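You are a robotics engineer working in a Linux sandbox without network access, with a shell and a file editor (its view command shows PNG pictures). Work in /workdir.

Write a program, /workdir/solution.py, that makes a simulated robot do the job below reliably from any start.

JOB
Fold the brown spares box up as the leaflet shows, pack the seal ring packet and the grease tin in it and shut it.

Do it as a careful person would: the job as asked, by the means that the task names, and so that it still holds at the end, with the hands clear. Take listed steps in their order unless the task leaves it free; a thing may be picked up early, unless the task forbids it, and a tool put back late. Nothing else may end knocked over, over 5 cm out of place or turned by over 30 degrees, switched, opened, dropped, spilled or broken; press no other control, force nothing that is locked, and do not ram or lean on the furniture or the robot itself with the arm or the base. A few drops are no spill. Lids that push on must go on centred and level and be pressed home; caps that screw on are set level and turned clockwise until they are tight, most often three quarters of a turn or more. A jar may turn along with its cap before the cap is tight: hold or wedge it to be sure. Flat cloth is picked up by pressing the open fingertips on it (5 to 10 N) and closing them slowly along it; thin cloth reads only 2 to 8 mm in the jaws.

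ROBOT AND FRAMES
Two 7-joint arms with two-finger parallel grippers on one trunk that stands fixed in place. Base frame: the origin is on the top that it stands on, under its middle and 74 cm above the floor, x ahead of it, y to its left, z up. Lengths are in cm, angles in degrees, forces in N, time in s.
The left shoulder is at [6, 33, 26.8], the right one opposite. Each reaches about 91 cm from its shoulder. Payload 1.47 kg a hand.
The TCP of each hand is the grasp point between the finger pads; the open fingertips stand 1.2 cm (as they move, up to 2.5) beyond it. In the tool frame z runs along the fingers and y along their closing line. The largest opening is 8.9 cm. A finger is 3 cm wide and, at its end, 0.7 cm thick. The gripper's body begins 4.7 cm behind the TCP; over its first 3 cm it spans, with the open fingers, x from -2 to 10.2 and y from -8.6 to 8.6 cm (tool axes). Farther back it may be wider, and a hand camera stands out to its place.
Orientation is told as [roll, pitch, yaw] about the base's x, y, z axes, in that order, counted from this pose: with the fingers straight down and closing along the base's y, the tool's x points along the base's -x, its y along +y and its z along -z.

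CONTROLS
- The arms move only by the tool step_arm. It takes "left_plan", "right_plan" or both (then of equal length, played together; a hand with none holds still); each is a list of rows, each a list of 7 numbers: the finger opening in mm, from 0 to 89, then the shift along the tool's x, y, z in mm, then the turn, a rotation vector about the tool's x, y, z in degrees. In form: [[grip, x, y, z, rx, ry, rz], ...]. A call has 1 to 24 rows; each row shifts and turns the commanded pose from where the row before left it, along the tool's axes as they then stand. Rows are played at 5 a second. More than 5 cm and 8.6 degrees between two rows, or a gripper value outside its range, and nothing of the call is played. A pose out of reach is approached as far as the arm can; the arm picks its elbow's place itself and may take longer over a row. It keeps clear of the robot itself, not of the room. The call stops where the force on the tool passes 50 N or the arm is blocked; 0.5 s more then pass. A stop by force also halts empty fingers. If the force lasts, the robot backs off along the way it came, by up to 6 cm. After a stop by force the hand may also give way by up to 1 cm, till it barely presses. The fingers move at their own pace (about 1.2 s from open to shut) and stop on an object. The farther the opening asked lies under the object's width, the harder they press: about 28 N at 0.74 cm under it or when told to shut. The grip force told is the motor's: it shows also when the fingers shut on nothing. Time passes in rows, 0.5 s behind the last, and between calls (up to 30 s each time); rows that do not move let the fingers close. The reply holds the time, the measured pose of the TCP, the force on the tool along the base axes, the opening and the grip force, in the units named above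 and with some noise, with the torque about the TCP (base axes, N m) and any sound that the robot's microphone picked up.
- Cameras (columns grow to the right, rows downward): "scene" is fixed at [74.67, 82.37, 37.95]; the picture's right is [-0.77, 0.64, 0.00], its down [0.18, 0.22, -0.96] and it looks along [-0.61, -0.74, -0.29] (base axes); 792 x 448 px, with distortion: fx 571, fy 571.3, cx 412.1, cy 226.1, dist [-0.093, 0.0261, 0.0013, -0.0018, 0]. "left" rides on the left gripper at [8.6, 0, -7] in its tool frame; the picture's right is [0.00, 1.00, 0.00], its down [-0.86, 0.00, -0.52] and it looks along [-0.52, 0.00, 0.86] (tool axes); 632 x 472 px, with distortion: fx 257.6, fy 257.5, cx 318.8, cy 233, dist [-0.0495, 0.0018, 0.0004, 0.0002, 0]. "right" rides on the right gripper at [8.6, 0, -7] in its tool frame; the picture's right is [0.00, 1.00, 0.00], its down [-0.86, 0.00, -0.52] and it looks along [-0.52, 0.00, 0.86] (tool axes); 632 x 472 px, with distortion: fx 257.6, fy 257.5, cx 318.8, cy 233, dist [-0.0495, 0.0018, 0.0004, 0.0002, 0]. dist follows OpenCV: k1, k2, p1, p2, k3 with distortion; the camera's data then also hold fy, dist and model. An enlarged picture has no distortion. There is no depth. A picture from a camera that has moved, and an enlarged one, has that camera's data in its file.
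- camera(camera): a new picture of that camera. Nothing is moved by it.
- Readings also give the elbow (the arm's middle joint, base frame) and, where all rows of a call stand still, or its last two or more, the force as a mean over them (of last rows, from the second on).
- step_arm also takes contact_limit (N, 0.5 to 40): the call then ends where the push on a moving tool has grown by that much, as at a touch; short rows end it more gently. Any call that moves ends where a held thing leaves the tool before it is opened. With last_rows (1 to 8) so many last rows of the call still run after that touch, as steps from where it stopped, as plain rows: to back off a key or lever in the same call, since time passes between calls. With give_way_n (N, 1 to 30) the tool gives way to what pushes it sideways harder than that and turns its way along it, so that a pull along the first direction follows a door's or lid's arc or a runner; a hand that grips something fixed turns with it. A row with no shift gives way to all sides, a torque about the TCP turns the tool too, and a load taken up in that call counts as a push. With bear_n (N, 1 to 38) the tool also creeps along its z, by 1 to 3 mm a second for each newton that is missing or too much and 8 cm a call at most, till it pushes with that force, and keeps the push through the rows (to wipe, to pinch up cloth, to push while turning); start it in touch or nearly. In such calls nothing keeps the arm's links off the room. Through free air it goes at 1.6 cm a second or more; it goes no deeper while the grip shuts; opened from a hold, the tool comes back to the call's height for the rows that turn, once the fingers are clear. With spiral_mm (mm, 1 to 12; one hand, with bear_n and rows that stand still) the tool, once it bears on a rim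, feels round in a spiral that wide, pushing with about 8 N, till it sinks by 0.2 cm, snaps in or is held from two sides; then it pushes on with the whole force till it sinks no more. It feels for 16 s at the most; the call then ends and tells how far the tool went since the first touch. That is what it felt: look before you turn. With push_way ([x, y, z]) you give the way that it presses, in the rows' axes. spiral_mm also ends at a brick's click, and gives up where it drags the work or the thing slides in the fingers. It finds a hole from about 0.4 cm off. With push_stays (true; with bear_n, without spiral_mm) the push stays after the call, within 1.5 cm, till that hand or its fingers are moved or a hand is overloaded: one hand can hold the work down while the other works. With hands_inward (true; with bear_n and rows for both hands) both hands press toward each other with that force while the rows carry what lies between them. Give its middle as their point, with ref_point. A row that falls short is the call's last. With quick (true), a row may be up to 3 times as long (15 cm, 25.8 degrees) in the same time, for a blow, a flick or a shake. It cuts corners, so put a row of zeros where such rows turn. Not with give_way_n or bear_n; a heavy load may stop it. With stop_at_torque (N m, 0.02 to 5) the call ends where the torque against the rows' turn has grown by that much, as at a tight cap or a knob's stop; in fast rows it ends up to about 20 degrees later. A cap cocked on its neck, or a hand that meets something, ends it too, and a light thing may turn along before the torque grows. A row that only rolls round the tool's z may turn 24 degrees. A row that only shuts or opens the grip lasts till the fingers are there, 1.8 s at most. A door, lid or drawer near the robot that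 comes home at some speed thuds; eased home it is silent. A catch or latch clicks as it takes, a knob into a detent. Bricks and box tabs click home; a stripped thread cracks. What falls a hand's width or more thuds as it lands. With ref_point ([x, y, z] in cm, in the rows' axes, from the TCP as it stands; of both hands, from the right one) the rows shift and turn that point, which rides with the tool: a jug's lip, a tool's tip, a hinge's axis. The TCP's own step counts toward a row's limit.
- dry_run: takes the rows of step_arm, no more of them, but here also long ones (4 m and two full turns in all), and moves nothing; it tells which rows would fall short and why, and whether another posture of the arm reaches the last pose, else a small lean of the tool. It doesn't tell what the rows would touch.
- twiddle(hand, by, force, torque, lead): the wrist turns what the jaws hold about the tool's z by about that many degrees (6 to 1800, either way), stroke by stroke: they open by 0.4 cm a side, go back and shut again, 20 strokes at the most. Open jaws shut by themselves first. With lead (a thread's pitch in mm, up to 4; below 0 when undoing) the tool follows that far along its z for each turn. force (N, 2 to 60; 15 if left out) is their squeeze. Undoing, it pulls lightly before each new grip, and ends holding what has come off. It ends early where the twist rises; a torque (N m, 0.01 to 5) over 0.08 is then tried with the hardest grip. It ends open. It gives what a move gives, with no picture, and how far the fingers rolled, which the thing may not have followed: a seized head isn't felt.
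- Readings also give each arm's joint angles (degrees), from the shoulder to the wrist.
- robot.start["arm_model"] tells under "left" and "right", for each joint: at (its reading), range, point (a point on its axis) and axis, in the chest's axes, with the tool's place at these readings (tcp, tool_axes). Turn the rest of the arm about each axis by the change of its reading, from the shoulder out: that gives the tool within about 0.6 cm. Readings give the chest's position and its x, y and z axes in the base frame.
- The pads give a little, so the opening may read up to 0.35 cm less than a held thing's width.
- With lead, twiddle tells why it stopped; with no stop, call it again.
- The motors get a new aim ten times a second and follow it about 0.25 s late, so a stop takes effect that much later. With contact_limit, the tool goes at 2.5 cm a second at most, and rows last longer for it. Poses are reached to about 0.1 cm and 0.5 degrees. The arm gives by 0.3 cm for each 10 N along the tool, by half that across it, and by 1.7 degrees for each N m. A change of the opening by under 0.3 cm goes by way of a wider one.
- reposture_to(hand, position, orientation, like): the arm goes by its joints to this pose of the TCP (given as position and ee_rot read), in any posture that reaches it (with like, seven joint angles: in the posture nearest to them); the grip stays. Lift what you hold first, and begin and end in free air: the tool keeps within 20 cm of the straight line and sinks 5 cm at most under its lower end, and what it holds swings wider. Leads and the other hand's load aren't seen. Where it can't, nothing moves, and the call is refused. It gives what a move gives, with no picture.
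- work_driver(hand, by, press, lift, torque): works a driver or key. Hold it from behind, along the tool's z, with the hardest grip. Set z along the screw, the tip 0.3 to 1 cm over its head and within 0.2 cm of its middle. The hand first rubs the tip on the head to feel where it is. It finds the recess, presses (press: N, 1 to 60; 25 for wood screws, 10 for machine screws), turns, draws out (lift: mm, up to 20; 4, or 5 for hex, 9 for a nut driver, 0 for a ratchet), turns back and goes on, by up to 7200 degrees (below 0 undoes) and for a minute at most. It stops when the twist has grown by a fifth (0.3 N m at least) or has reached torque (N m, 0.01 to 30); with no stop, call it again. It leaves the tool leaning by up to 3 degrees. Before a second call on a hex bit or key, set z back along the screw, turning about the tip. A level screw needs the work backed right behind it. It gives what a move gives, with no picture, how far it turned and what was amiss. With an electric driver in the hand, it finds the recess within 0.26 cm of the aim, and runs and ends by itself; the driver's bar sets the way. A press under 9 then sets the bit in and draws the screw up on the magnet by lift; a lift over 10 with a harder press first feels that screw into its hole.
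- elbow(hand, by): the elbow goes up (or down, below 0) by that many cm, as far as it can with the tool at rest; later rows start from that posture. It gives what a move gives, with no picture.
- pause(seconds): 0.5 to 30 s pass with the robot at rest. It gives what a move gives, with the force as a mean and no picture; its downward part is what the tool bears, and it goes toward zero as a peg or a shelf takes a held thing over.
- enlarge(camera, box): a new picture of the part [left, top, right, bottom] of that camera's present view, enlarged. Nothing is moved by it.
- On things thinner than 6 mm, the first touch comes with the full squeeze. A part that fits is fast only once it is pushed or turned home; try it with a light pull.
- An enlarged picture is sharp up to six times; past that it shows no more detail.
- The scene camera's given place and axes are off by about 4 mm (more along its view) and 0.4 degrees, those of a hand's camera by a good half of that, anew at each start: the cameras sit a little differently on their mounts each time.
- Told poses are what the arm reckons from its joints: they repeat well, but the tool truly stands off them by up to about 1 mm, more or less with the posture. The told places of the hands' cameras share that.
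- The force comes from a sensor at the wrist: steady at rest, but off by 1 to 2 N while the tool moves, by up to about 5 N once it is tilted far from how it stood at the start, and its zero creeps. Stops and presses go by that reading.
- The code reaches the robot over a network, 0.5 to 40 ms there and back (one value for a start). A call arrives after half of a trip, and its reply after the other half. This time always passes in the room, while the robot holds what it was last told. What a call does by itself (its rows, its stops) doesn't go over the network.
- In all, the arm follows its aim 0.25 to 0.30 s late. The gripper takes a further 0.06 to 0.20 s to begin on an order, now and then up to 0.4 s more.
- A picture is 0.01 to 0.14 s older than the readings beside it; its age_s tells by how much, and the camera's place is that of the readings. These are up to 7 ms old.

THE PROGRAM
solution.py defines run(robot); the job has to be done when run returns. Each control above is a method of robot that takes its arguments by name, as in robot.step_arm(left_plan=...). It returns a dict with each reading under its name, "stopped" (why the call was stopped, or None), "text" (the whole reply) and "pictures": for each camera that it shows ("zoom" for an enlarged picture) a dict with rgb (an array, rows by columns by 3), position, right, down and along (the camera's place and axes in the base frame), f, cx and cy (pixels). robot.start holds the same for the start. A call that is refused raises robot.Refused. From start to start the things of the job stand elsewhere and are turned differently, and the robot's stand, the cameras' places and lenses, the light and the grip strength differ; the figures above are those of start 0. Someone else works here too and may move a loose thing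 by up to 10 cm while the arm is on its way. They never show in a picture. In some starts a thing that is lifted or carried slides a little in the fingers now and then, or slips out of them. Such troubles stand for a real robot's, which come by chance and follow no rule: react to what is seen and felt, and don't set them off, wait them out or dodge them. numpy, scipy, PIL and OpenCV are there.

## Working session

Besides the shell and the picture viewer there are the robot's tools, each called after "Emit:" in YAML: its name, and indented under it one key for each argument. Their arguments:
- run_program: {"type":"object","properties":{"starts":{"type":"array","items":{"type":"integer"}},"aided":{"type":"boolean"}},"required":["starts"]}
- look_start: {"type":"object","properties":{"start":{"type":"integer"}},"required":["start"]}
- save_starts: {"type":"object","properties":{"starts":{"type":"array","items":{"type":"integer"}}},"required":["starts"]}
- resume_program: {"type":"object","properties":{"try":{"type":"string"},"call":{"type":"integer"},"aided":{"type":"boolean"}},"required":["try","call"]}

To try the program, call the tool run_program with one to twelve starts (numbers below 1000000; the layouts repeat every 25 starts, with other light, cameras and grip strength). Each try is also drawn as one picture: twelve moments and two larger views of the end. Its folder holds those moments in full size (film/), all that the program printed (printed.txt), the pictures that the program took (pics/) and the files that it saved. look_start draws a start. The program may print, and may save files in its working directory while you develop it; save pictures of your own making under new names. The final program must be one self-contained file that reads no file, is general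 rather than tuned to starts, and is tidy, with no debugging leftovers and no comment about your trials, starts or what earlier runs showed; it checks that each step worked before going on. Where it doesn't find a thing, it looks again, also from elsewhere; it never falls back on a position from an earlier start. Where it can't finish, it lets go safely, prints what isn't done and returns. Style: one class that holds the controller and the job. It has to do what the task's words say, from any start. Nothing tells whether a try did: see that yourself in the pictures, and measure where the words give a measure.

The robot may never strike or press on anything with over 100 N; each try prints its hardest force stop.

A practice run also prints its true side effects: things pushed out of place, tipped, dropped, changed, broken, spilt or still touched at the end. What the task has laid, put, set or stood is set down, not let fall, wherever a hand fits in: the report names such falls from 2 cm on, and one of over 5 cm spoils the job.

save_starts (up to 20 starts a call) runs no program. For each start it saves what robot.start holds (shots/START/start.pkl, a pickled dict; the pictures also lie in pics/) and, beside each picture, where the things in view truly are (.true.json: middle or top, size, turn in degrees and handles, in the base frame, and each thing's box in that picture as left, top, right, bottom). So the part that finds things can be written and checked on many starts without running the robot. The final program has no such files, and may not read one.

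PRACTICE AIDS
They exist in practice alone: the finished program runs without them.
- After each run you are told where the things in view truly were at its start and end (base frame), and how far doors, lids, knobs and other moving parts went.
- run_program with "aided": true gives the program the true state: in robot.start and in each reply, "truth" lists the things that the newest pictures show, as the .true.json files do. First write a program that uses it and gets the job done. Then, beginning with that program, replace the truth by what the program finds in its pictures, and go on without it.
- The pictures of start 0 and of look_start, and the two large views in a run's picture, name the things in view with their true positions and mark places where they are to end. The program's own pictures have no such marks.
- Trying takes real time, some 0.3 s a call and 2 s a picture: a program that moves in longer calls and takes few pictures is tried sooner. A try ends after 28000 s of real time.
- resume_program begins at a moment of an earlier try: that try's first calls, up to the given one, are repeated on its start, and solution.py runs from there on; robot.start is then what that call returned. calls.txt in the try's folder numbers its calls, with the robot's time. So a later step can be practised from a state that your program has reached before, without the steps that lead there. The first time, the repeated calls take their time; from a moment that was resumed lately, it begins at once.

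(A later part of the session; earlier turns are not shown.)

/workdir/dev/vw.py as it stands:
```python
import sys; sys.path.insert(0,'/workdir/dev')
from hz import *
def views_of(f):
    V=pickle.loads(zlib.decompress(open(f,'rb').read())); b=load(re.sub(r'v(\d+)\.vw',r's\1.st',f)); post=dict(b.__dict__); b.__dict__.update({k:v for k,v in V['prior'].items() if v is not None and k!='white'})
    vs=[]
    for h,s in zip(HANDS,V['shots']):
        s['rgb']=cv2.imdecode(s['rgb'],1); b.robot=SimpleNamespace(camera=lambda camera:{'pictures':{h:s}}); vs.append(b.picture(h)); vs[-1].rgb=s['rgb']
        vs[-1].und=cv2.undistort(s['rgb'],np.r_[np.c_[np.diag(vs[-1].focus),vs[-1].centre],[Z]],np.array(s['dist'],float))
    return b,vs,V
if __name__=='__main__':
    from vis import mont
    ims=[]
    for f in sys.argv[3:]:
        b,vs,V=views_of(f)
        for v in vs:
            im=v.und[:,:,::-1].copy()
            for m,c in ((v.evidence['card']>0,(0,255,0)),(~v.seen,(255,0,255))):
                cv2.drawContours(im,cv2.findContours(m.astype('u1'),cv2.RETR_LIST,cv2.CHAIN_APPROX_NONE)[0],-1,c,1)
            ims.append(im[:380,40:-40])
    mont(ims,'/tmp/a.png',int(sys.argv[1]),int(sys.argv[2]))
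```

Emit:
run_program:
  starts: [0,2,6,10,14,16,18,20]
  aided: true

```text
start 0: the program ran to its end; ended at 179 s after 93 calls; force stops 2, the hardest at 54 N; side effects: none; picture: runs/059_start0/film.png
truly, at the start (base frame, cm): brown spares box middle [18.3, 13.9, 0.2], turned 12.0 degrees; seal ring packet middle [23.2, -24.3, 0.9], turned -33.0 degrees; brown spares box inside top [18.3, 14.1, 0.3], turned 12.0 degrees; grease tin middle [13.3, -19.0, 0.9], turned -20.0 degrees; brown spares box right side middle [29.9, 16.4, 0.2], turned to 0.0 degrees (shut 90.0, open 0.0); brown spares box right front ear middle [32.4, 4.4, 0.2], turned to -0.0 degrees (shut 90.0, open 0.0); brown spares box right back ear middle [27.3, 28.4, 0.2], turned to 0.0 degrees (shut 90.0, open 0.0); brown spares box front wall middle [20.9, 1.8, 0.2], turned to -0.0 degrees (shut 90.0, open 0.0); brown spares box wall top middle [21.5, -1.1, 0.2], turned to -0.0 degrees (shut 90.0, open 0.0); brown spares box inner wall middle [22.2, -3.9, 0.2], turned to -0.0 degrees (shut 90.0, open 0.0); brown spares box back wall middle [15.7, 25.9, 0.2], turned to -0.0 degrees (shut 90.0, open 0.0); brown spares box right lid wing middle [23.7, 40.1, 0.2], turned to 0.0 degrees (shut 90.0, open 0.0); brown spares box left side middle [6.8, 11.4, 0.2], turned to 0.0 degrees (shut 90.0, open 0.0)
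truly, at the end (base frame, cm): brown spares box middle [10.6, 13.0, 0.2], turned 11.0 degrees; seal ring packet middle [23.2, -24.3, 0.9], turned -33.0 degrees; brown spares box inside top [10.6, 13.2, 0.3], turned 11.0 degrees; grease tin middle [13.3, -19.0, 0.9], turned -20.0 degrees; brown spares box right front ear middle [24.4, 3.2, 1.0], turned to 1.2 degrees (shut 90.0, open 0.0); brown spares box right side middle [22.1, 15.3, 1.0], turned to 18.2 degrees (shut 90.0, open 0.0); brown spares box right lid wing middle [16.5, 39.1, 0.2], turned to 0.0 degrees (shut 90.0, open 0.0); brown spares box right back ear middle [19.7, 27.3, 1.0], turned to -0.1 degrees (shut 90.0, open 0.0); brown spares box front wall middle [13.0, 0.9, 0.2], turned to 0.7 degrees (shut 90.0, open 0.0); brown spares box wall top middle [13.5, -2.0, 0.2], turned to 0.6 degrees (shut 90.0, open 0.0); brown spares box inner wall middle [14.1, -4.9, 0.3], turned to -0.0 degrees (shut 90.0, open 0.0); brown spares box back wall middle [8.3, 25.2, 0.2], turned to -0.0 degrees (shut 90.0, open 0.0); brown spares box lid middle [6.0, 36.7, 0.2], turned to 0.0 degrees (shut 90.0, open 0.0); brown spares box left front ear middle [1.5, -1.2, 1.0], turned to 1.1 degrees (shut 90.0, open 0.0); brown spares box left side middle [-0.9, 10.8, 0.9], turned to 16.3 degrees (shut 90.0, open 0.0); brown spares box lid flap middle [3.9, 47.9, 0.2], turned to 0.4 degrees (shut 90.0, open 0.0)
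truly, parts that move: brown spares box right side turns from 90 (shut) to 0 (open) degrees: 0 at the start, 0 to 37.4 on the way, 18.2 at the end; brown spares box right front ear turns from 90 (shut) to 0 (open) degrees: -0 at the start, -0 to 1.2 on the way, 1.2 at the end; brown spares box right back ear turns from 90 (shut) to 0 (open) degrees: 0 at the start, -0.1 to 0 on the way, -0.1 at the end; brown spares box front wall turns from 90 (shut) to 0 (open) degrees: -0 at the start, -0 to 0.8 on the way, 0.7 at the end; brown spares box wall top turns from 90 (shut) to 0 (open) degrees: -0 at the start, -0 to 0.6 on the way, 0.6 at the end; brown spares box inner wall turns from 90 (shut) to 0 (open) degrees: -0 at the start, -0 to -0 on the way, -0 at the end; brown spares box back wall turns from 90 (shut) to 0 (open) degrees: -0 at the start, -0.4 to 3.3 on the way, -0 at the end; brown spares box right lid wing turns from 90 (shut) to 0 (open) degrees: 0 at the start, 0 to 0 on the way, 0 at the end

start 2: the program ran to its end; ended at 148 s after 74 calls; force stops 0; side effects: none; picture: runs/059_start2/film.png
truly, at the start (base frame, cm): brown spares box middle [18.3, 0.0, 0.2], turned -6.0 degrees; seal ring packet middle [27.5, -30.2, 0.9], turned -175.0 degrees; brown spares box inside top [18.4, 0.2, 0.3], turned -6.0 degrees; grease tin middle [17.6, -32.4, 0.9], turned 154.0 degrees; brown spares box right side middle [30.1, -1.3, 0.2], turned to 0.0 degrees (shut 90.0, open 0.0); brown spares box right front ear middle [28.7, -13.5, 0.2], turned to -0.0 degrees (shut 90.0, open 0.0); brown spares box right back ear middle [31.4, 10.9, 0.2], turned to 0.0 degrees (shut 90.0, open 0.0); brown spares box front wall middle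 [17.0, -12.2, 0.2], turned to -0.0 degrees (shut 90.0, open 0.0); brown spares box wall top middle [16.7, -15.2, 0.2], turned to -0.0 degrees (shut 90.0, open 0.0); brown spares box inner wall middle [16.3, -18.1, 0.2], turned to -0.0 degrees (shut 90.0, open 0.0); brown spares box back wall middle [19.7, 12.3, 0.2], turned to -0.0 degrees (shut 90.0, open 0.0); brown spares box right lid wing middle [31.8, 23.1, 0.2], turned to 0.0 degrees (shut 90.0, open 0.0)
truly, at the end (base frame, cm): brown spares box middle [3.5, 2.8, 0.2], turned -2.0 degrees; seal ring packet middle [27.5, -30.2, 0.9], turned -175.0 degrees; brown spares box inside top [3.5, 3.0, 0.3], turned -2.0 degrees; grease tin middle [17.6, -32.4, 0.9], turned 154.0 degrees; brown spares box right front ear middle [14.6, -9.8, 1.3], turned to 1.1 degrees (shut 90.0, open 0.0); brown spares box right side middle [15.1, 2.4, 1.3], turned to 24.5 degrees (shut 90.0, open 0.0); brown spares box front wall middle [3.1, -9.5, 0.2], turned to 0.1 degrees (shut 90.0, open 0.0); brown spares box wall top middle [3.0, -12.5, 0.2], turned to 0.0 degrees (shut 90.0, open 0.0); brown spares box inner wall middle [2.9, -15.5, 0.2], turned to 0.0 degrees (shut 90.0, open 0.0); brown spares box right back ear middle [15.4, 14.7, 1.3], turned to -0.0 degrees (shut 90.0, open 0.0); brown spares box right lid wing middle [15.1, 26.9, 0.2], turned to 0.0 degrees (shut 90.0, open 0.0); brown spares box left front ear middle [-8.7, -9.1, 0.7], turned to 0.7 degrees (shut 90.0, open 0.0); brown spares box left side middle [-8.3, 3.2, 0.7], turned to 11.2 degrees (shut 90.0, open 0.0); brown spares box back wall middle [3.9, 15.1, 0.2], turned to 0.0 degrees (shut 90.0, open 0.0); leaflet middle [-20.0, 9.5, 13.3], turned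 88.0 degrees; brown spares box lid middle [4.3, 26.9, 0.2], turned to -0.0 degrees (shut 90.0, open 0.0)
truly, parts that move: brown spares box right side turns from 90 (shut) to 0 (open) degrees: 0 at the start, 0 to 53.2 on the way, 24.5 at the end; brown spares box right front ear turns from 90 (shut) to 0 (open) degrees: -0 at the start, -0 to 1.2 on the way, 1.1 at the end; brown spares box right back ear turns from 90 (shut) to 0 (open) degrees: 0 at the start, 0 to 0 on the way, -0 at the end; brown spares box front wall turns from 90 (shut) to 0 (open) degrees: -0 at the start, -0 to 0.8 on the way, 0.1 at the end; brown spares box wall top turns from 90 (shut) to 0 (open) degrees: -0 at the start, -0 to -0 on the way, 0 at the end; brown spares box inner wall turns from 90 (shut) to 0 (open) degrees: -0 at the start, -0 to -0 on the way, 0 at the end; brown spares box back wall turns from 90 (shut) to 0 (open) degrees: -0 at the start, -0 to 2.9 on the way, 0 at the end; brown spares box right lid wing turns from 90 (shut) to 0 (open) degrees: 0 at the start, 0 to 0 on the way, 0 at the end

start 6: the program ran to its end; ended at 1066 s after 607 calls; force stops 0; side effects: none; picture: runs/059_start6/film.png
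truly, at the start (base frame, cm): brown spares box middle [23.1, 5.9, 0.2], turned 38.0 degrees; seal ring packet middle [24.7, -33.9, 0.9], turned -33.0 degrees; brown spares box inside top [23.0, 6.1, 0.3], turned 38.0 degrees; grease tin middle [16.7, -20.0, 0.9], turned -178.0 degrees; brown spares box right front ear middle [39.9, 3.5, 0.2], turned to -0.0 degrees (shut 90.0, open 0.0); brown spares box wall top middle [32.5, -6.2, 0.2], turned to -0.0 degrees (shut 90.0, open 0.0); brown spares box inner wall middle [34.3, -8.5, 0.2], turned to -0.0 degrees (shut 90.0, open 0.0); brown spares box right side middle [32.5, 13.2, 0.2], turned to 0.0 degrees (shut 90.0, open 0.0); brown spares box front wall middle [30.6, -3.8, 0.2], turned to -0.0 degrees (shut 90.0, open 0.0); brown spares box left front ear middle [21.3, -11.0, 0.2], turned to -0.0 degrees (shut 90.0, open 0.0); brown spares box right back ear middle [25.0, 22.9, 0.2], turned to 0.0 degrees (shut 90.0, open 0.0); brown spares box left side middle [13.8, -1.3, 0.2], turned to 0.0 degrees (shut 90.0, open 0.0); brown spares box back wall middle [15.6, 15.7, 0.2], turned to -0.0 degrees (shut 90.0, open 0.0)
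truly, at the end (base frame, cm): brown spares box middle [25.0, -12.4, 0.2], turned -10.0 degrees; brown spares box wall top middle [23.3, -21.6, 5.5], turned to 80.7 degrees (shut 90.0, open 0.0); brown spares box lid middle [25.1, -11.7, 5.8], turned to 89.8 degrees (shut 90.0, open 0.0); brown spares box right lid wing middle [33.6, -13.6, 3.7], turned to 90.0 degrees (shut 90.0, open 0.0); brown spares box lid flap middle [23.5, -20.8, 3.9], turned to 89.7 degrees (shut 90.0, open 0.0); brown spares box right side middle [34.0, -14.0, 2.8], turned to 89.2 degrees (shut 90.0, open 0.0); brown spares box inner wall middle [23.4, -21.2, 3.0], turned to 98.4 degrees (shut 90.0, open 0.0); brown spares box front wall middle [23.3, -21.9, 2.8], turned to 89.5 degrees (shut 90.0, open 0.0); brown spares box back wall middle [26.7, -2.8, 2.8], turned to 88.1 degrees (shut 90.0, open 0.0); brown spares box left lid wing middle [16.6, -10.6, 3.7], turned to 93.9 degrees (shut 90.0, open 0.0); brown spares box left side middle [15.9, -10.7, 2.8], turned to 89.2 degrees (shut 90.0, open 0.0)
truly, parts that move: brown spares box right front ear turns from 90 (shut) to 0 (open) degrees: -0 at the start, -1.5 to 145.8 on the way, 89.6 at the end; brown spares box wall top turns from 90 (shut) to 0 (open) degrees: -0 at the start, -0 to 88.4 on the way, 80.7 at the end; brown spares box inner wall turns from 90 (shut) to 0 (open) degrees: -0 at the start, -0 to 108.4 on the way, 98.4 at the end; brown spares box right side turns from 90 (shut) to 0 (open) degrees: 0 at the start, 0 to 135.1 on the way, 89.2 at the end; brown spares box front wall turns from 90 (shut) to 0 (open) degrees: -0 at the start, -0 to 90.6 on the way, 89.5 at the end; brown spares box left front ear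 turns from 90 (shut) to 0 (open) degrees: -0 at the start, -0.2 to 146.2 on the way, 89.6 at the end; brown spares box right back ear turns from 90 (shut) to 0 (open) degrees: 0 at the start, -1.5 to 165.5 on the way, 92.9 at the end; brown spares box left side turns from 90 (shut) to 0 (open) degrees: 0 at the start, 0 to 134.2 on the way, 89.2 at the end

start 10: the program ran to its end; ended at 1081 s after 599 calls; force stops 1, the hardest at 50 N; side effects: none; picture: runs/059_start10/film.png
truly, at the start (base frame, cm): brown spares box middle [23.7, 7.5, 0.2], turned 1.0 degrees; seal ring packet middle [24.5, -26.1, 0.9], turned 120.0 degrees; brown spares box inside top [23.7, 7.7, 0.3], turned 1.0 degrees; grease tin middle [11.6, -23.1, 0.9], turned -118.0 degrees; brown spares box right side middle [35.6, 7.7, 0.2], turned to 0.0 degrees (shut 90.0, open 0.0); brown spares box right front ear middle [35.7, -4.6, 0.2], turned to -0.0 degrees (shut 90.0, open 0.0); brown spares box right back ear middle [35.4, 19.9, 0.2], turned to 0.0 degrees (shut 90.0, open 0.0); brown spares box front wall middle [23.9, -4.8, 0.2], turned to -0.0 degrees (shut 90.0, open 0.0); brown spares box back wall middle [23.6, 19.9, 0.2], turned to -0.0 degrees (shut 90.0, open 0.0); brown spares box wall top middle [23.9, -7.8, 0.2], turned to -0.0 degrees (shut 90.0, open 0.0); brown spares box inner wall middle [24.0, -10.7, 0.2], turned to -0.0 degrees (shut 90.0, open 0.0); brown spares box right lid wing middle [34.2, 32.1, 0.2], turned to 0.0 degrees (shut 90.0, open 0.0); brown spares box lid middle [23.5, 31.7, 0.2], turned to 0.0 degrees (shut 90.0, open 0.0); brown spares box left side middle [11.9, 7.4, 0.2], turned to 0.0 degrees (shut 90.0,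 open 0.0); brown spares box left front ear middle [12.1, -4.9, 0.2], turned to -0.0 degrees (shut 90.0, open 0.0); brown spares box left back ear middle [11.8, 19.6, 0.2], turned to 0.0 degrees (shut 90.0, open 0.0)
truly, at the end (base frame, cm): brown spares box lid middle [24.7, -13.8, 5.9], turned to 89.6 degrees (shut 90.0, open 0.0); brown spares box left lid wing middle [16.2, -14.4, 3.8], turned to 95.1 degrees (shut 90.0, open 0.0); brown spares box left side middle [15.6, -14.6, 2.8], turned to 89.3 degrees (shut 90.0, open 0.0); brown spares box wall top middle [24.8, -23.9, 5.5], turned to 80.8 degrees (shut 90.0, open 0.0); brown spares box lid flap middle [24.8, -23.1, 4.1], turned to 89.6 degrees (shut 90.0, open 0.0); brown spares box back wall middle [24.7, -4.8, 2.8], turned to 87.6 degrees (shut 90.0, open 0.0); brown spares box inner wall middle [24.8, -23.5, 3.0], turned to 98.3 degrees (shut 90.0, open 0.0); brown spares box front wall middle [24.8, -24.2, 2.8], turned to 89.5 degrees (shut 90.0, open 0.0); brown spares box right lid wing middle [33.4, -14.2, 3.8], turned to 89.9 degrees (shut 90.0, open 0.0); brown spares box right side middle [33.9, -14.5, 2.8], turned to 89.3 degrees (shut 90.0, open 0.0)
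truly, parts that move: brown spares box right side turns from 90 (shut) to 0 (open) degrees: 0 at the start, 0 to 133.1 on the way, 89.3 at the end; brown spares box right front ear turns from 90 (shut) to 0 (open) degrees: -0 at the start, -0.5 to 144.2 on the way, 89.6 at the end; brown spares box right back ear turns from 90 (shut) to 0 (open) degrees: 0 at the start, 0 to 165 on the way, 91.1 at the end; brown spares box front wall turns from 90 (shut) to 0 (open) degrees: -0 at the start, -0.2 to 90.5 on the way, 89.5 at the end; brown spares box back wall turns from 90 (shut) to 0 (open) degrees: -0 at the start, -2.3 to 90.6 on the way, 87.6 at the end; brown spares box wall top turns from 90 (shut) to 0 (open) degrees: -0 at the start, -0.6 to 93.1 on the way, 80.8 at the end; brown spares box inner wall turns from 90 (shut) to 0 (open) degrees: -0 at the start, -0.5 to 108.8 on the way, 98.3 at the end; brown spares box right lid wing turns from 90 (shut) to 0 (open) degrees: 0 at the start, 0 to 160.8 on the way, 89.9 at the end

start 14: the program ran to its end; ended at 1753 s after 963 calls; force stops 0; side effects: none; picture: runs/059_start14/film.png
truly, at the start (base frame, cm): brown spares box middle [19.7, 12.4, 0.2], turned -8.0 degrees; seal ring packet middle [22.8, -27.3, 0.9], turned -96.0 degrees; brown spares box inside top [19.7, 12.5, 0.3], turned -8.0 degrees; grease tin middle [15.0, -13.9, 0.9], turned -146.0 degrees; brown spares box right side middle [31.4, 10.7, 0.2], turned to -0.0 degrees (shut 90.0, open 0.0); brown spares box right front ear middle [29.6, -1.4, 0.2], turned to -0.0 degrees (shut 90.0, open 0.0); brown spares box right back ear middle [33.1, 22.8, 0.2], turned to 0.0 degrees (shut 90.0, open 0.0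); brown spares box front wall middle [17.9, 0.2, 0.2], turned to -0.0 degrees (shut 90.0, open 0.0); brown spares box wall top middle [17.5, -2.8, 0.2], turned to -0.0 degrees (shut 90.0, open 0.0); brown spares box back wall middle [21.4, 24.6, 0.2], turned to -0.0 degrees (shut 90.0, open 0.0); brown spares box inner wall middle [17.0, -5.7, 0.2], turned to -0.0 degrees (shut 90.0, open 0.0); brown spares box right lid wing middle [33.9, 35.0, 0.2], turned to 0.0 degrees (shut 90.0, open 0.0)
truly, at the end (base frame, cm): brown spares box wall top middle [22.5, -21.4, 5.5], turned to 80.5 degrees (shut 90.0, open 0.0); brown spares box lid middle [22.7, -11.4, 5.7], turned to 90.6 degrees (shut 90.0, open 0.0); brown spares box lid flap middle [22.5, -20.6, 3.8], turned to 88.9 degrees (shut 90.0, open 0.0); brown spares box inner wall middle [22.5, -21.0, 3.0], turned to 98.7 degrees (shut 90.0, open 0.0); brown spares box right lid wing middle [31.4, -12.0, 3.6], turned to 90.2 degrees (shut 90.0, open 0.0); brown spares box front wall middle [22.5, -21.7, 2.8], turned to 89.5 degrees (shut 90.0, open 0.0); brown spares box right side middle [31.9, -12.3, 2.8], turned to 89.5 degrees (shut 90.0, open 0.0); brown spares box left lid wing middle [14.2, -11.6, 3.6], turned to 94.4 degrees (shut 90.0, open 0.0); brown spares box left side middle [13.5, -11.8, 2.8], turned to 89.4 degrees (shut 90.0, open 0.0); brown spares box back wall middle [22.9, -2.3, 2.8], turned to 87.7 degrees (shut 90.0, open 0.0)
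truly, parts that move: brown spares box right side turns from 90 (shut) to 0 (open) degrees: -0 at the start, -0 to 134.2 on the way, 89.5 at the end; brown spares box right front ear turns from 90 (shut) to 0 (open) degrees: -0 at the start, -0.5 to 144.6 on the way, 89.6 at the end; brown spares box right back ear turns from 90 (shut) to 0 (open) degrees: 0 at the start, -0.2 to 164.5 on the way, 91.1 at the end; brown spares box front wall turns from 90 (shut) to 0 (open) degrees: -0 at the start, -0 to 90.5 on the way, 89.5 at the end; brown spares box wall top turns from 90 (shut) to 0 (open) degrees: -0 at the start, -0 to 91.1 on the way, 80.5 at the end; brown spares box back wall turns from 90 (shut) to 0 (open) degrees: -0 at the start, -1.8 to 90.6 on the way, 87.7 at the end; brown spares box inner wall turns from 90 (shut) to 0 (open) degrees: -0 at the start, -0 to 108.7 on the way, 98.7 at the end; brown spares box right lid wing turns from 90 (shut) to 0 (open) degrees: 0 at the start, 0 to 160.3 on the way, 90.2 at the end

start 16: the program ran to its end; ended at 1142 s after 656 calls; force stops 0; side effects: none; picture: runs/059_start16/film.png
truly, at the start (base frame, cm): brown spares box middle [20.1, -8.2, 0.2], turned 175.0 degrees; seal ring packet middle [7.4, 17.1, 0.9], turned 114.0 degrees; brown spares box inside top [20.1, -8.3, 0.3], turned 175.0 degrees; grease tin middle [33.3, 19.6, 0.9], turned 16.0 degrees; leaflet middle [50.0, -9.5, 13.3], turned -89.0 degrees; brown spares box left side middle [31.9, -9.2, 0.2], turned to 0.0 degrees (shut 90.0, open 0.0); brown spares box left front ear middle [32.9, 3.0, 0.2], turned to -0.0 degrees (shut 90.0, open 0.0); marker pen middle [45.0, 34.0, 0.9], turned -70.0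 degrees; brown spares box left back ear middle [30.8, -21.4, 0.2], turned to 0.0 degrees (shut 90.0, open 0.0); brown spares box front wall middle [21.1, 4.1, 0.2], turned to -0.0 degrees (shut 90.0, open 0.0); brown spares box wall top middle [21.4, 7.1, 0.2], turned to -0.0 degrees (shut 90.0, open 0.0); brown spares box inner wall middle [21.6, 10.0, 0.2], turned to -0.0 degrees (shut 90.0, open 0.0); brown spares box back wall middle [19.0, -20.4, 0.2], turned to -0.0 degrees (shut 90.0, open 0.0); brown spares box left lid wing middle [28.8, -33.5, 0.2], turned to 0.0 degrees (shut 90.0, open 0.0)
truly, at the end (base frame, cm): brown spares box lid middle [27.2, 13.7, 5.9], turned to 89.7 degrees (shut 90.0, open 0.0); brown spares box right lid wing middle [18.7, 14.5, 3.8], turned to 96.2 degrees (shut 90.0, open 0.0); brown spares box wall top middle [27.5, 23.8, 5.5], turned to 80.6 degrees (shut 90.0, open 0.0); brown spares box right side middle [18.0, 14.8, 2.8], turned to 89.3 degrees (shut 90.0, open 0.0); brown spares box lid flap middle [27.5, 22.9, 4.1], turned to 89.6 degrees (shut 90.0, open 0.0); brown spares box back wall middle [26.8, 4.7, 2.8], turned to 87.7 degrees (shut 90.0, open 0.0); brown spares box left lid wing middle [35.9, 13.8, 3.8], turned to 90.0 degrees (shut 90.0, open 0.0); brown spares box inner wall middle [27.5, 23.4, 3.0], turned to 98.5 degrees (shut 90.0, open 0.0); brown spares box front wall middle [27.6, 24.1, 2.8], turned to 89.5 degrees (shut 90.0, open 0.0); brown spares box left side middle [36.4, 14.1, 2.8], turned to 89.3 degrees (shut 90.0, open 0.0); leaflet middle [52.0, -9.2, 13.3], turned -93.0 degrees; marker pen middle [45.0, 34.0, 0.9], turned -70.0 degrees
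truly, parts that move: brown spares box left side turns from 90 (shut) to 0 (open) degrees: 0 at the start, 0 to 133.9 on the way, 89.3 at the end; brown spares box left front ear turns from 90 (shut) to 0 (open) degrees: -0 at the start, -0.1 to 145.1 on the way, 89.6 at the end; brown spares box left back ear turns from 90 (shut) to 0 (open) degrees: 0 at the start, -0.1 to 165.1 on the way, 91.8 at the end; brown spares box front wall turns from 90 (shut) to 0 (open) degrees: -0 at the start, -0 to 90.5 on the way, 89.5 at the end; brown spares box wall top turns from 90 (shut) to 0 (open) degrees: -0 at the start, -0 to 92.4 on the way, 80.6 at the end; brown spares box inner wall turns from 90 (shut) to 0 (open) degrees: -0 at the start, -0 to 108.2 on the way, 98.5 at the end; brown spares box back wall turns from 90 (shut) to 0 (open) degrees: -0 at the start, -1.8 to 90.6 on the way, 87.7 at the end; brown spares box left lid wing turns from 90 (shut) to 0 (open) degrees: 0 at the start, 0 to 162.3 on the way, 90 at the end

start 18: the program ran to its end; ended at 742 s after 442 calls; force stops 3, the hardest at 63 N; side effects: none; picture: runs/059_start18/film.png
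truly, at the start (base frame, cm): brown spares box middle [15.2, -12.4, 0.2], turned -177.0 degrees; seal ring packet middle [2.4, 15.1, 0.9], turned -104.0 degrees; brown spares box inside top [15.2, -12.5, 0.3], turned -177.0 degrees; grease tin middle [14.4, 15.6, 0.9], turned -158.0 degrees; leaflet middle [44.1, -8.8, 13.3], turned -102.0 degrees; brown spares box left back ear middle [27.6, -24.0, 0.2], turned to 0.0 degrees (shut 90.0, open 0.0); brown spares box left side middle [27.0, -11.8, 0.2], turned to 0.0 degrees (shut 90.0, open 0.0); brown spares box left lid wing middle [27.2, -36.3, 0.2], turned to 0.0 degrees (shut 90.0, open 0.0); brown spares box left front ear middle [26.4, 0.4, 0.2], turned to -0.0 degrees (shut 90.0, open 0.0); brown spares box back wall middle [15.8, -24.7, 0.2], turned to -0.0 degrees (shut 90.0, open 0.0); brown spares box lid middle [16.4, -36.5, 0.2], turned to 0.0 degrees (shut 90.0, open 0.0); brown spares box inner wall middle [14.3, 5.9, 0.2], turned to -0.0 degrees (shut 90.0, open 0.0); brown spares box wall top middle [14.4, 2.9, 0.2], turned to -0.0 degrees (shut 90.0, open 0.0); brown spares box front wall middle [14.6, -0.1, 0.2], turned to -0.0 degrees (shut 90.0, open 0.0); marker pen middle [45.0, 34.0, 0.9], turned -70.0 degrees
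truly, at the end (base frame, cm): brown spares box middle [21.3, 11.4, 0.2], turned 175.0 degrees; seal ring packet middle [45.4, 20.1, 0.9], turned -91.0 degrees; brown spares box inside top [21.3, 11.3, 0.3], turned 175.0 degrees; grease tin middle [28.6, 39.6, 0.9], turned 99.0 degrees; brown spares box left front ear middle [32.1, 22.8, 2.7], turned to -1.2 degrees (shut 90.0, open 0.0); brown spares box left side middle [31.0, 10.6, 2.8], turned to 78.6 degrees (shut 90.0, open 0.0); brown spares box right back ear middle [10.5, 0.1, 2.7], turned to -2.5 degrees (shut 90.0, open 0.0); brown spares box lid middle [19.3, -12.6, 0.2], turned to -0.0 degrees (shut 90.0, open 0.0); brown spares box front wall middle [22.4, 23.7, 0.2], turned to 0.2 degrees (shut 90.0, open 0.0); brown spares box right lid wing middle [8.5, -12.0, 0.2], turned to 1.1 degrees (shut 90.0, open 0.0); brown spares box right front ear middle [12.6, 24.5, 2.7], turned to -2.7 degrees (shut 90.0, open 0.0); brown spares box wall top middle [22.7, 26.7, 0.2], turned to 0.0 degrees (shut 90.0, open 0.0); brown spares box right side middle [11.6, 12.3, 2.8], turned to 77.3 degrees (shut 90.0, open 0.0); brown spares box back wall middle [20.3, -0.9, 0.2], turned to 0.0 degrees (shut 90.0, open 0.0); brown spares box left back ear middle [30.0, -1.6, 2.7], turned to -1.2 degrees (shut 90.0, open 0.0); brown spares box inner wall middle [22.9, 29.6, 0.2], turned to -0.0 degrees (shut 90.0, open 0.0)
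truly, parts that move: brown spares box left back ear turns from 90 (shut) to 0 (open) degrees: 0 at the start, -2 to 0 on the way, -1.2 at the end; brown spares box left side turns from 90 (shut) to 0 (open) degrees: 0 at the start, 0 to 135.4 on the way, 78.6 at the end; brown spares box left lid wing turns from 90 (shut) to 0 (open) degrees: 0 at the start, 0 to 0.3 on the way, 0.3 at the end; brown spares box left front ear turns from 90 (shut) to 0 (open) degrees: -0 at the start, -2 to -0 on the way, -1.2 at the end; brown spares box back wall turns from 90 (shut) to 0 (open) degrees: -0 at the start, -0.9 to 2.1 on the way, 0 at the end; brown spares box lid turns from 90 (shut) to 0 (open) degrees: 0 at the start, -0.2 to 0.2 on the way, -0 at the end; brown spares box inner wall turns from 90 (shut) to 0 (open) degrees: -0 at the start, -0 to -0 on the way, -0 at the end; brown spares box wall top turns from 90 (shut) to 0 (open) degrees: -0 at the start, -0 to -0 on the way, 0 at the end

start 20: the program ran to its end; ended at 1607 s after 965 calls; force stops 1, the hardest at 59 N; side effects: none; picture: runs/059_start20/film.png
truly, at the start (base frame, cm): brown spares box middle [19.4, -10.0, 0.2], turned -2.0 degrees; seal ring packet middle [18.4, -51.5, 0.9], turned 145.0 degrees; brown spares box inside top [19.4, -9.9, 0.3], turned -2.0 degrees; grease tin middle [25.7, -36.9, 0.9], turned 155.0 degrees; brown spares box right back ear middle [31.7, 1.8, 0.2], turned to 0.0 degrees (shut 90.0, open 0.0); brown spares box right side middle [31.2, -10.5, 0.2], turned to 0.0 degrees (shut 90.0, open 0.0); brown spares box right lid wing middle [31.1, 14.0, 0.2], turned to 0.0 degrees (shut 90.0, open 0.0); brown spares box back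 wall middle [19.9, 2.3, 0.2], turned to -0.0 degrees (shut 90.0, open 0.0); brown spares box right front ear middle [30.8, -22.7, 0.2], turned to -0.0 degrees (shut 90.0, open 0.0); marker pen middle [-15.0, -54.0, 0.9], turned 110.0 degrees; parts bin middle [-19.0, -91.0, 6.3], turned 90.0 degrees; brown spares box lid middle [20.3, 14.1, 0.2], turned to 0.0 degrees (shut 90.0, open 0.0)
truly, at the end (base frame, cm): brown spares box middle [25.1, -6.6, 0.2], turned 1.0 degrees; seal ring packet middle [21.9, -8.6, 1.2], turned -180.0 degrees; brown spares box inside top [25.1, -6.4, 0.3], turned 1.0 degrees; grease tin middle [29.5, -4.4, 1.2], turned -158.0 degrees; brown spares box wall top middle [25.3, -15.9, 5.5], turned to 80.3 degrees (shut 90.0, open 0.0); brown spares box left side middle [15.9, -6.7, 2.8], turned to 88.7 degrees (shut 90.0, open 0.0); brown spares box right lid wing middle [33.2, 18.0, 2.6], turned to 97.5 degrees (shut 90.0, open 0.0); brown spares box inner wall middle [25.3, -15.5, 3.0], turned to 98.8 degrees (shut 90.0, open 0.0); brown spares box front wall middle [25.3, -16.2, 2.8], turned to 89.5 degrees (shut 90.0, open 0.0); brown spares box left lid wing middle [16.3, 17.7, 2.6], turned to 96.0 degrees (shut 90.0, open 0.0); brown spares box lid middle [24.7, 17.6, 0.5], turned to 2.4 degrees (shut 90.0, open 0.0); brown spares box right back ear middle [31.3, 2.7, 2.9], turned to 93.3 degrees (shut 90.0, open 0.0); brown spares box left back ear middle [18.7, 2.3, 2.9], turned to 97.3 degrees (shut 90.0, open 0.0); brown spares box lid flap middle [24.6, 28.7, 1.8], turned to 19.1 degrees (shut 90.0, open 0.0); brown spares box right front ear middle [31.6, -15.8, 2.9], turned to 89.6 degrees (shut 90.0, open 0.0); brown spares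 box back wall middle [24.9, 5.8, 0.2], turned to 0.0 degrees (shut 90.0, open 0.0)
truly, parts that move: brown spares box right back ear turns from 90 (shut) to 0 (open) degrees: 0 at the start, -0.7 to 163.5 on the way, 93.3 at the end; brown spares box right side turns from 90 (shut) to 0 (open) degrees: 0 at the start, 0 to 134.6 on the way, 88.7 at the end; brown spares box right lid wing turns from 90 (shut) to 0 (open) degrees: 0 at the start, 0 to 162.7 on the way, 97.5 at the end; brown spares box back wall turns from 90 (shut) to 0 (open) degrees: -0 at the start, -1.7 to 90.4 on the way, 0 at the end; brown spares box right front ear turns from 90 (shut) to 0 (open) degrees: -0 at the start, -0.7 to 140.1 on the way, 89.6 at the end; brown spares box lid turns from 90 (shut) to 0 (open) degrees: 0 at the start, -3.1 to 61.2 on the way, 2.4 at the end; brown spares box lid flap turns from 90 (shut) to 0 (open) degrees: 0 at the start, -0.1 to 129.6 on the way, 19.1 at the end; brown spares box left lid wing turns from 90 (shut) to 0 (open) degrees: 0 at the start, 0 to 160.2 on the way, 96 at the end
```

```bash
cd /workdir; sed -i "s/elif l.startswith('   STOP'): l='STOP'+l.split()\[1\]/elif l.startswith('   STOP'): l=('held' if 'held' in l else 'BLOCK' if 'blocked' in l else 'FORCE' if 'passed its limit' in l else 'touch')+l.split()[1]/" dev/c; sed -i "s/print('==',s,' '.join(out))/print('==',s,'\\\\n'.join(l for l in ' '.join(out).split('\\\\n') if len(sys.argv)>3 or re.search('[!@?(]|touch|FORCE|BLOCK|SHORT|dist|err|END|r-|r0',l.replace('(click, click)',''))))/" dev/c; dev/c 059 6,10,14,16,20 | cut -c1-330
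```

```text
== 6 #17 @23,6,38 
move box: #221 @24,-3,-6 fS=72/79 #251 nS=73/68 nBE=96/99 
shut lid: #580 @25,-12,-10 BW=89/88 L=91/90 FL=89/90 nBE=96/95 s[0.6 8.3] g? 
pack tin: !the arms find no way there. #594 s[0.6 8.3] g? 
pack tin: !the arms find no way there. #606 s[0.6 8.3] g? END t1066 real 1192 cpu 66
== 10 #15 @24,8,1 
raise sides: #46 @16,8,4 fS=39/39 nS=19/9 
raise sides: #71 @17,9,4 fS=50/52 
raise sides: #94 nS=9/10 disturbed 83 [0. 4.9 1.8] r1.0 FORCE114 !stopped in row 9 (left hand): the force on the tool passed i (thud) #120 @22,5,12 fS=54/57 nS=38/37 
move box: #354 @24,-6,-0 #400 
pack tin: r0.2 #557 
shut lid: #599 @24,-15,0 BW=89/88 L=91/90 FL=89/90 fBE=96/91 s[0.3 8.5] g[0.2 8.5] The box is folded, packed and shut. END t1081 real 1206 cpu 53
== 14 #17 @20,12,-8 
raise sides: #49 @11,14,-8 fS=30/32 nS=48/7 
raise sides: #73 @12,14,-8 fS=48/51 
near side: #149 nS=56/8 disturbed 140 [-1.8 -2. 16.] #177 nS=65/8 
set packet aside: #191 disturbed 185 [0. 1.8 0.] [-0.1 0.1 1.] #214 
move box: #263 @24,-6,0 touch273 #283 nS=7/7 r1.3 touch293 rf #303 r1.4 touch309 #320 r0.9 touch328 #337 !things are not where they were seen. #341 
move box: #480 @24,-6,0 fS=74/79 #507 fBE=96/94 
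raise wings: #669 @27,-6,1 BW=2/4 fG=58/57 
move box: #687 @24,-6,0 #719 @23,-7,-3 nG=46/50 
pack tin: !the arms find no way there. #840 
pack tin: #857 disturbed 848 [1.8 0.2 -0.9] [0. 0. 0.] #882 
move box: #904 @23,-3,-0 #954 @23,-12,-1 BW=88/88 L=91/91 FL=89/89 s[0.3 9.] g? 
pack tin: !the arms find no way there. #962 s[0.3 9.] g? END t1753 real 1862 cpu 145
== 16 #15 @20,-8,175 
set packet aside: disturbed 129 [0. 0.3 0.] [-0.2 0.6 0.] #135 g[0.1 -0.7] 
set packet aside: disturbed 141 [0.1 0.4 0.2] [-0.1 0.5 1.5] #148 g[0.2 -0.6] 
move box: #170 @26,6,174 #185 disturbed 179 [-3.2 0.5 -20.] #209 nS=76/75 nFE=84/82 
near wing: #496 disturbed 486 [14.4 30. -19.] #521 fG=96/88 nG=93/96 
pack tin: disturbed 605 [-0.1 0.1 0.] [0.2 0.1 -165.1] #611 
shut lid: #655 @27,14,178 BW=88/88 L=91/90 FL=89/90 fBE=96/92 s[-0.4 -8.6] g[-0.4 -8.2] The box is folded, packed and shut. END t1142 real 1346 cpu 89
== 20 #16 @19,-10,-2 
move box: #118 @24,-6,0 #137 disturbed 129 [1. 0.6 5.5] #165 nS=62/62 nFE=68/66 
near back ear: touch225 #235 r1.2 touch245 #255 touch264 #272 touch280 #290 touch298 #304 !things are not where they were seen. #308 
near back ear: touch316 #324 r1.0 touch332 rf #340 r1.3 touch350 #358 touch366 #374 room 0.8 -> [24.5 -6. -18.] 2.8 4s 
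move box: #393 @24,-6,-18 fS=76/79 !things are not where they were seen. #397 
near back ear: touch405 #413 #443 nS=72/70 nBE=102/98 
roll front wall over: FORCE474 !stopped in row 3 (right hand): the force on the tool passed  #482 @24,-4,-20 FW=50/52 WT=44/49 IW=15/6 nS=78/77 nFE=68/83 g? 
move box: #501 @24,-6,-0 #543 FW=91/90 WT=90/73 IW=90/106 fS=88/88 fFE=90/90 nS=90/88 nFE=90/90 
pack packet: r-0.8 #744 
shut lid: touch798 !a wing does not go in. #806 BW=15/0 L=0/25 FL=74/26 
near wing: #852 disturbed 843 [0.4 2.2 0.4] #876 
shut lid: !the card does not follow. #921 FL=74/20 
shut lid: !the card does not follow. #964 END t1607 real 1693 cpu 118
```

```bash
cd /workdir; for s in 0 2 10 14; do bash dev/s 059_start$s "RAISE THE SIDES" 1 18 | cut -c1-110 | awk 'NR==2||NR>6'; done
```

```text
  room 2.5 [(l, (4, 0, 15)), (r, (4, 0, 0))]
31 l[-0.2 -0.2 -0.2] r[0.3 0. 0.] fS=17 nS=17 [-1.8 -0.1 0.4]
32 l[2.9 1. 5.1] r[-2.1 -0.3 4.4] BW=-3 nS=5 B=5 [-1. 0.9 3.5]
34 l[4. 0.2 0.2] r[-2. -0.3 4.2] fS=32 nS=2 B=2 [-4.1 0.3 3.5]
36 l[1.3 -0.5 3.] r[0.2 -2.4 5.] BW=0 fS=19 nS=11 [-4.8 0.1 3.5]
37 l[-0.4 -0. -0.4] r[1.8 -0.4 3.3] [-8.7 -0.7 1.6]
  #46 t90 [9.5 13.2 14.2] err [-0. 0. 0.4] fS=16/18 nS=24/11
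  room 1.5 [(l, (7.5, 180, -15)), (r, (7.5, 0, 15))]
33 l[0. 0. 0.] r[0.2 0.1 -0.3] fS=12 nS=9 [-1.2 -0.1 -0.1]
34 l[2.6 -0.7 2.4] r[-2.6 0.1 4.6] BW=-2 nS=3 B=3 [-0.3 -0.1 -0.7]
36 l[5. -0.4 1.1] r[-2.7 0.1 4.9] fS=20 [-4.6 0.5 -0.7]
38 r[0.3 -1.4 2.7] BW=0 fS=14 nS=7 B=0 [-5.1 0.5 -0.7]
39 l[0.2 -0.1 0.] r[0.9 -0.4 1.2] [-8.3 1. -0.7]
  #45 t86 [10.6 1.2 -6.2] err [0.4 -0. 0.7] fS=24/14 nS=48/7 g[0.5 0.]
  room 2.8 [(l, (7.5, 0, 0)), (r, (7.5, 0, 0))]
33 l[27.5 -0.1 0.7] r[-27. -0.5 4.9] [-0.2 -0.1 -0.6]
34 l[-0.5 -0.2 0.1] r[0. 0.3 0.] fS=20 nS=16 [-1.6 0.1 -0.1]
35 l[0. 0. -0.1] r[-3.1 -0.1 6.5] BW=-3 nS=5 B=5 [-0.7 0.7 2.3]
37 l[3.9 -0.5 2.4] r[-2.8 0.1 6.3] BW=0 fS=78 nS=-0 B=0 [-0.5 0.8 2.8]
39 r[-0.1 -0.9 4.8] fS=45 nS=9 [-3.5 0.8 2.2]
40 l[-0.2 0.2 0.] r[1.3 0.3 3.7] fS=39 [-8.2 1. 3.9]
  #46 t90 [15.8 8.5 4.1] err [0.1 0. -0.4] fS=39/39 nS=19/9
  room 2.4 [(l, (4, 0, 0)), (r, (4, 180, -15))]
34 l[29.1 -0.5 1.2] r[-26.9 0.6 2.2] [-0.4 -0.3 -0.9]
35 l[-0.2 0.3 0.1] r[0.7 0.2 -0.2] fS=17 nS=11 [-2.7 0.5 -0.9]
36 l[-0.1 0.1 -0.1] r[-3.6 -0. 7.8] nS=3 B=3 [-1.8 1. 1.9]
38 l[4.7 -0.8 2.2] r[-4. 0.2 7.4] fS=63 nS=-0 B=0 [-1.9 1. 1.9]
40 r[-0.7 -0.3 7.8] fS=40 nS=7 [-3.9 1.4 1.3]
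41 l[-0.5 0.2 0.1] r[2.1 0. 6.1] fS=32 [-8.2 1.9 0.2]
  #49 t93 [11.4 14.4 -8.1] err [0. 0. -0.1] fS=30/32 nS=48/7
```

```bash
cd /workdir; python3 dev/vw.py 2 560 runs/059_start14/v73.vw; bash dev/l 059_start20 | grep -E "STOP" | cut -c1-200 | sed 's/step_arm stopped in//; s/the commanded.*the//' | head -12;  bash dev/l 059_start20 | grep -B1 -E "STOP (2|3|40)" | grep room | cut -c1-60 | tr '\n' ' '
```

```text
   STOP 225  row 2 (left hand): the force on the tool changed by as much as was asked; the commanded pose now li l[0.1 -0.2 4.5]z2.7 r[-0.1 -0.2 -0.1]z4.0
   STOP 245  row 2 (left hand): the force on the tool changed by as much as was asked; the commanded pose now li l[0.5 0.2 3.8]z2.7 r[-0.2 0.2 -0.1]z4.4
   STOP 264  row 2 (left hand): the force on the tool changed by as much as was asked; the commanded pose now li l[-0.5 0.2 4.5]z2.7 r[-0.4 0.2 0.1]z4.1
   STOP 280  row 2 (right hand): the force on the tool changed by as much as was asked; the commanded pose now l l[0.4 -1.5 0.3]z4.1 r[-0.4 -0.5 1.7]z2.6
   STOP 298  row 2 (right hand): the force on the tool changed by as much as was asked; the commanded pose now l l[0.3 -1.1 0.]z3.9 r[0.2 -0.2 1.3]z2.7
   STOP 316  row 2 (right hand): the force on the tool changed by as much as was asked; the commanded pose now l l[0.2 -1.4 0.3]z4.0 r[0. -0.6 1.5]z2.5
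   STOP 332  row 2 (right hand): the force on the tool changed by as much as was asked; the commanded pose now l l[0.4 -1.3 0.4]z4.0 r[-0.7 -0.3 1.5]z2.7
   STOP 350  row 2 (left hand): the force on the tool changed by as much as was asked; the commanded pose now li l[0.3 0. 1.7]z2.8 r[-0.3 0. 0.1]z3.9
   STOP 366  row 2 (left hand): the force on the tool changed by as much as was asked; the commanded pose now li l[0.1 0.3 4.3]z2.6 r[-0.2 -0.1 0.]z4.1
   STOP 405  row 2 (left hand): the force on the tool changed by as much as was asked; the commanded pose now li l[0.6 -0.2 2.1]z2.6 r[-0.1 -0.2 0.]z3.9
   STOP 474  row 3 (right hand): the force on the tool passed its limit at 59 N (the readings are from after the l[-0.1 0.7 3.]z2.8 r[-0.5 -1.6 6.4]z7.7
   STOP 798  row 14 (left hand): the force on the tool changed by as much as was asked; the commanded pose now l l[-0.5 0.5 2.2]z21.9 r[0. -2.3 0.1]z6.2
  room 2.3 [(l, (((4.0), 14), 0.5, 90)), (r)]   room 1.2 [(l, (((4.0), 14), 0, 45)), (r)]   room 2.4 [(l, (((4.0), 14), 0.5, 90)), (r)]   room 2.3 [(r, (((4.0), 14), 0.5, 0)), (l)]   room 2.1 [(r, (((4.0), 14), 0.5, 90)), (l)]   room 1.5 [(r, (((4.0), 14), 0.5, 135)), (l)]   room 1.0 [(r, (((4.0), 14), 0, 90)), (l)]   room 1.3 [(l, (((4.0), 14), 0, 90)), (r)]   room 1.7 [(l, (((4.0), 14), 0, 135)), (r)]   room 2.8 [(l, (((8.0), 0), 0, 45)), (r)] 
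```

View /tmp/a.png

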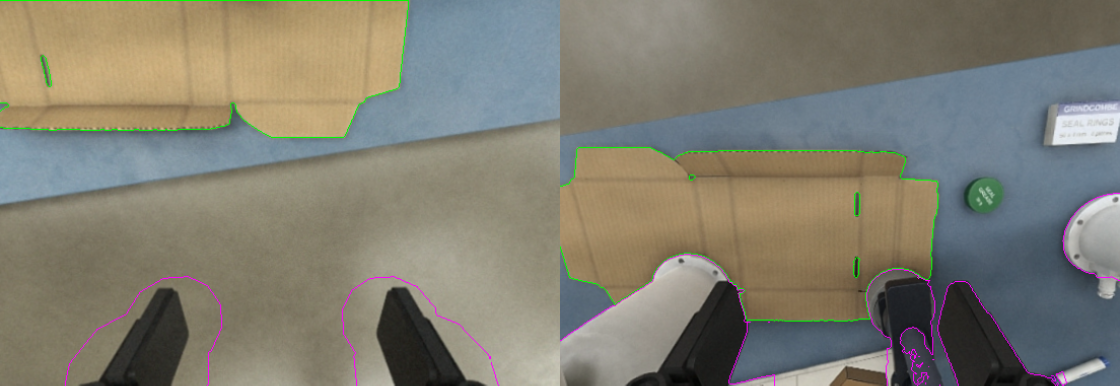

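```bash
cd /workdir; bash dev/s 059_start20 "SHUT" 1 40 | cut -c1-100 | awk 'NR==2||NR>17'; bash dev/s 059_start10 "SHUT" 1 50 | cut -c1-100 | awk 'NR==2||NR>22';  bash dev/s 059_start20 "ROLL" 1 40 | cut -c1-110 | awk 'NR==2||NR>9'; bash dev/l 059_start20 v | awk '/#137/{on=1} /#165/{on=0} on' | sed 's/^ *\. //' | cut -c1-120 | tail -n +3 | awk 'NR==1||NR>5'
```

```text
  room 2.5 [(l, (0, 0, 28)), (r, (0, 0, 0))]
794 l[-0.3 8.1 1.8] r[-0.2 -9.5 1.5] [0.2 0.2 0.]
795 l[-0.7 7.7 1.7] r[-0.1 -7.8 1.1] [0.2 0.2 0.]
796 l[-0.3 13.5 4.7] r[0.1 -10.1 1.4] L=2 FL=69 [0.2 0.2 0.]
797 l[-0.5 6.7 2.1] r[-0.1 -8.4 1.2] [0.2 0.2 0.]
   STOP 798 step_arm stopped in row 14 (left hand): the force on the tool changed by as much as was 
798 l[-0.2 2.4 1.2] r[-0. -2. 0.3] L=61 FL=23 fBE=98 [0.2 0.2 0.]
Trying to shut the lid: a wing does not go in.
  #806 t1371 [24.8 -6.4 -0.4] err [-0.3 0.4 -0.9] BW=15/0 L=0/25 FL=74/26
  room 2.3 [(l, (0, 0, 28)), (r, (0, 0, 0))]
590 l[1.1 0.6 2.2] r[-0. 0.1 -0.2] L=82 FL=96 [0.1 0. 0.8]
591 l[-0.3 0.1 2.7] L=89 FL=91 [0.1 0. 0.8]
592 l[0.3 1.8 3.2] [0.2 -8.7 0.8]
  #599 t1081 [24.5 -14.6 0.2] err [-0.3 -0.1 -0.3] BW=89/88 L=91/90 FL=89/90 fBE=96/91 s[0.3 8.5] g[
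The box is folded, packed and shut.
  room 2.7 [(r, (5, 0, 15)), (l)]
463 l[0.2 -0.2 -0.3] r[3.5 0.5 8.1] g44.8 [-0.2 0.4 -1.4]
464 l[-0.2 0.7 0.4] r[2.6 0.8 7.3] WT=79 IW=10 [-0.3 0.4 -1.4]
465 l[-0.7 0.6 2.2] r[2.7 0.7 7.2] [-0.3 0.4 -1.4]
466 l[-5.8 3.2 14.1] r[2.8 0.6 7.] [-0.3 0.4 -1.4]
467 l[-4.2 2.7 13.3] r[2.7 0.6 7.] [-0.3 0.4 -1.4]
468 l[-4.7 0.6 15.8] r[2.7 0.6 6.9] [-0.3 0.4 -1.4]
469 l[-2.8 -0. 14.5] r[2.8 0.5 6.9] [-0.3 0.4 -1.4]
470 l[-0.2 1.5 12.2] r[2.7 0.5 7.] [-0.3 0.4 -1.4]
471 l[-0.1 1.9 12.3] r[-0.5 0.9 3.4] g60.2 IW=8 nFE=116 [-0.3 0.4 -1.4]
472 l[-0. 1.6 12.1] r[-4.3 5.3 16.3] g57.6 FW=88 WT=88 IW=11 nFE=113 [-0.3 0.4 -1.4]
473 l[-0. 1.4 11.5] r[-7.8 5.1 39.5] g43.2 WT=85 IW=17 [-0.3 0.4 -1.4]
   STOP 474 step_arm stopped in row 3 (right hand): the force on the tool passed its limit at 59 N (the readin
474 l[-0.3 1.1 1.9] r[-0. -1.5 6.3] g36.8 IW=19 [-0.2 0.7 -1.4]
Trying to roll the front wall over: stopped in row 3 (right hand): the force on the tool passed its limit at 5
  #482 t815 [24.3 -4. -19.5] err [-0.2 0.1 -0.2] FW=50/52 WT=44/49 IW=15/6 nS=78/77 nFE=68/83 g?
  room 2.8 [(l, (((4.0), 14), 0, 315)), (r)]
152 r[-1.5 0.6 11.6] [0. -0.1 -0.1]
154 l[0.5 -0.7 0.3] r[-1.4 0.4 11.7] nS=74 nFE=146 [0. -0.1 -0.1]
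156 l[1.7 -3.7 11.5] r[-1.1 0.6 11.5] nS=60 nFE=57 [0. -0.1 -0.1]
```

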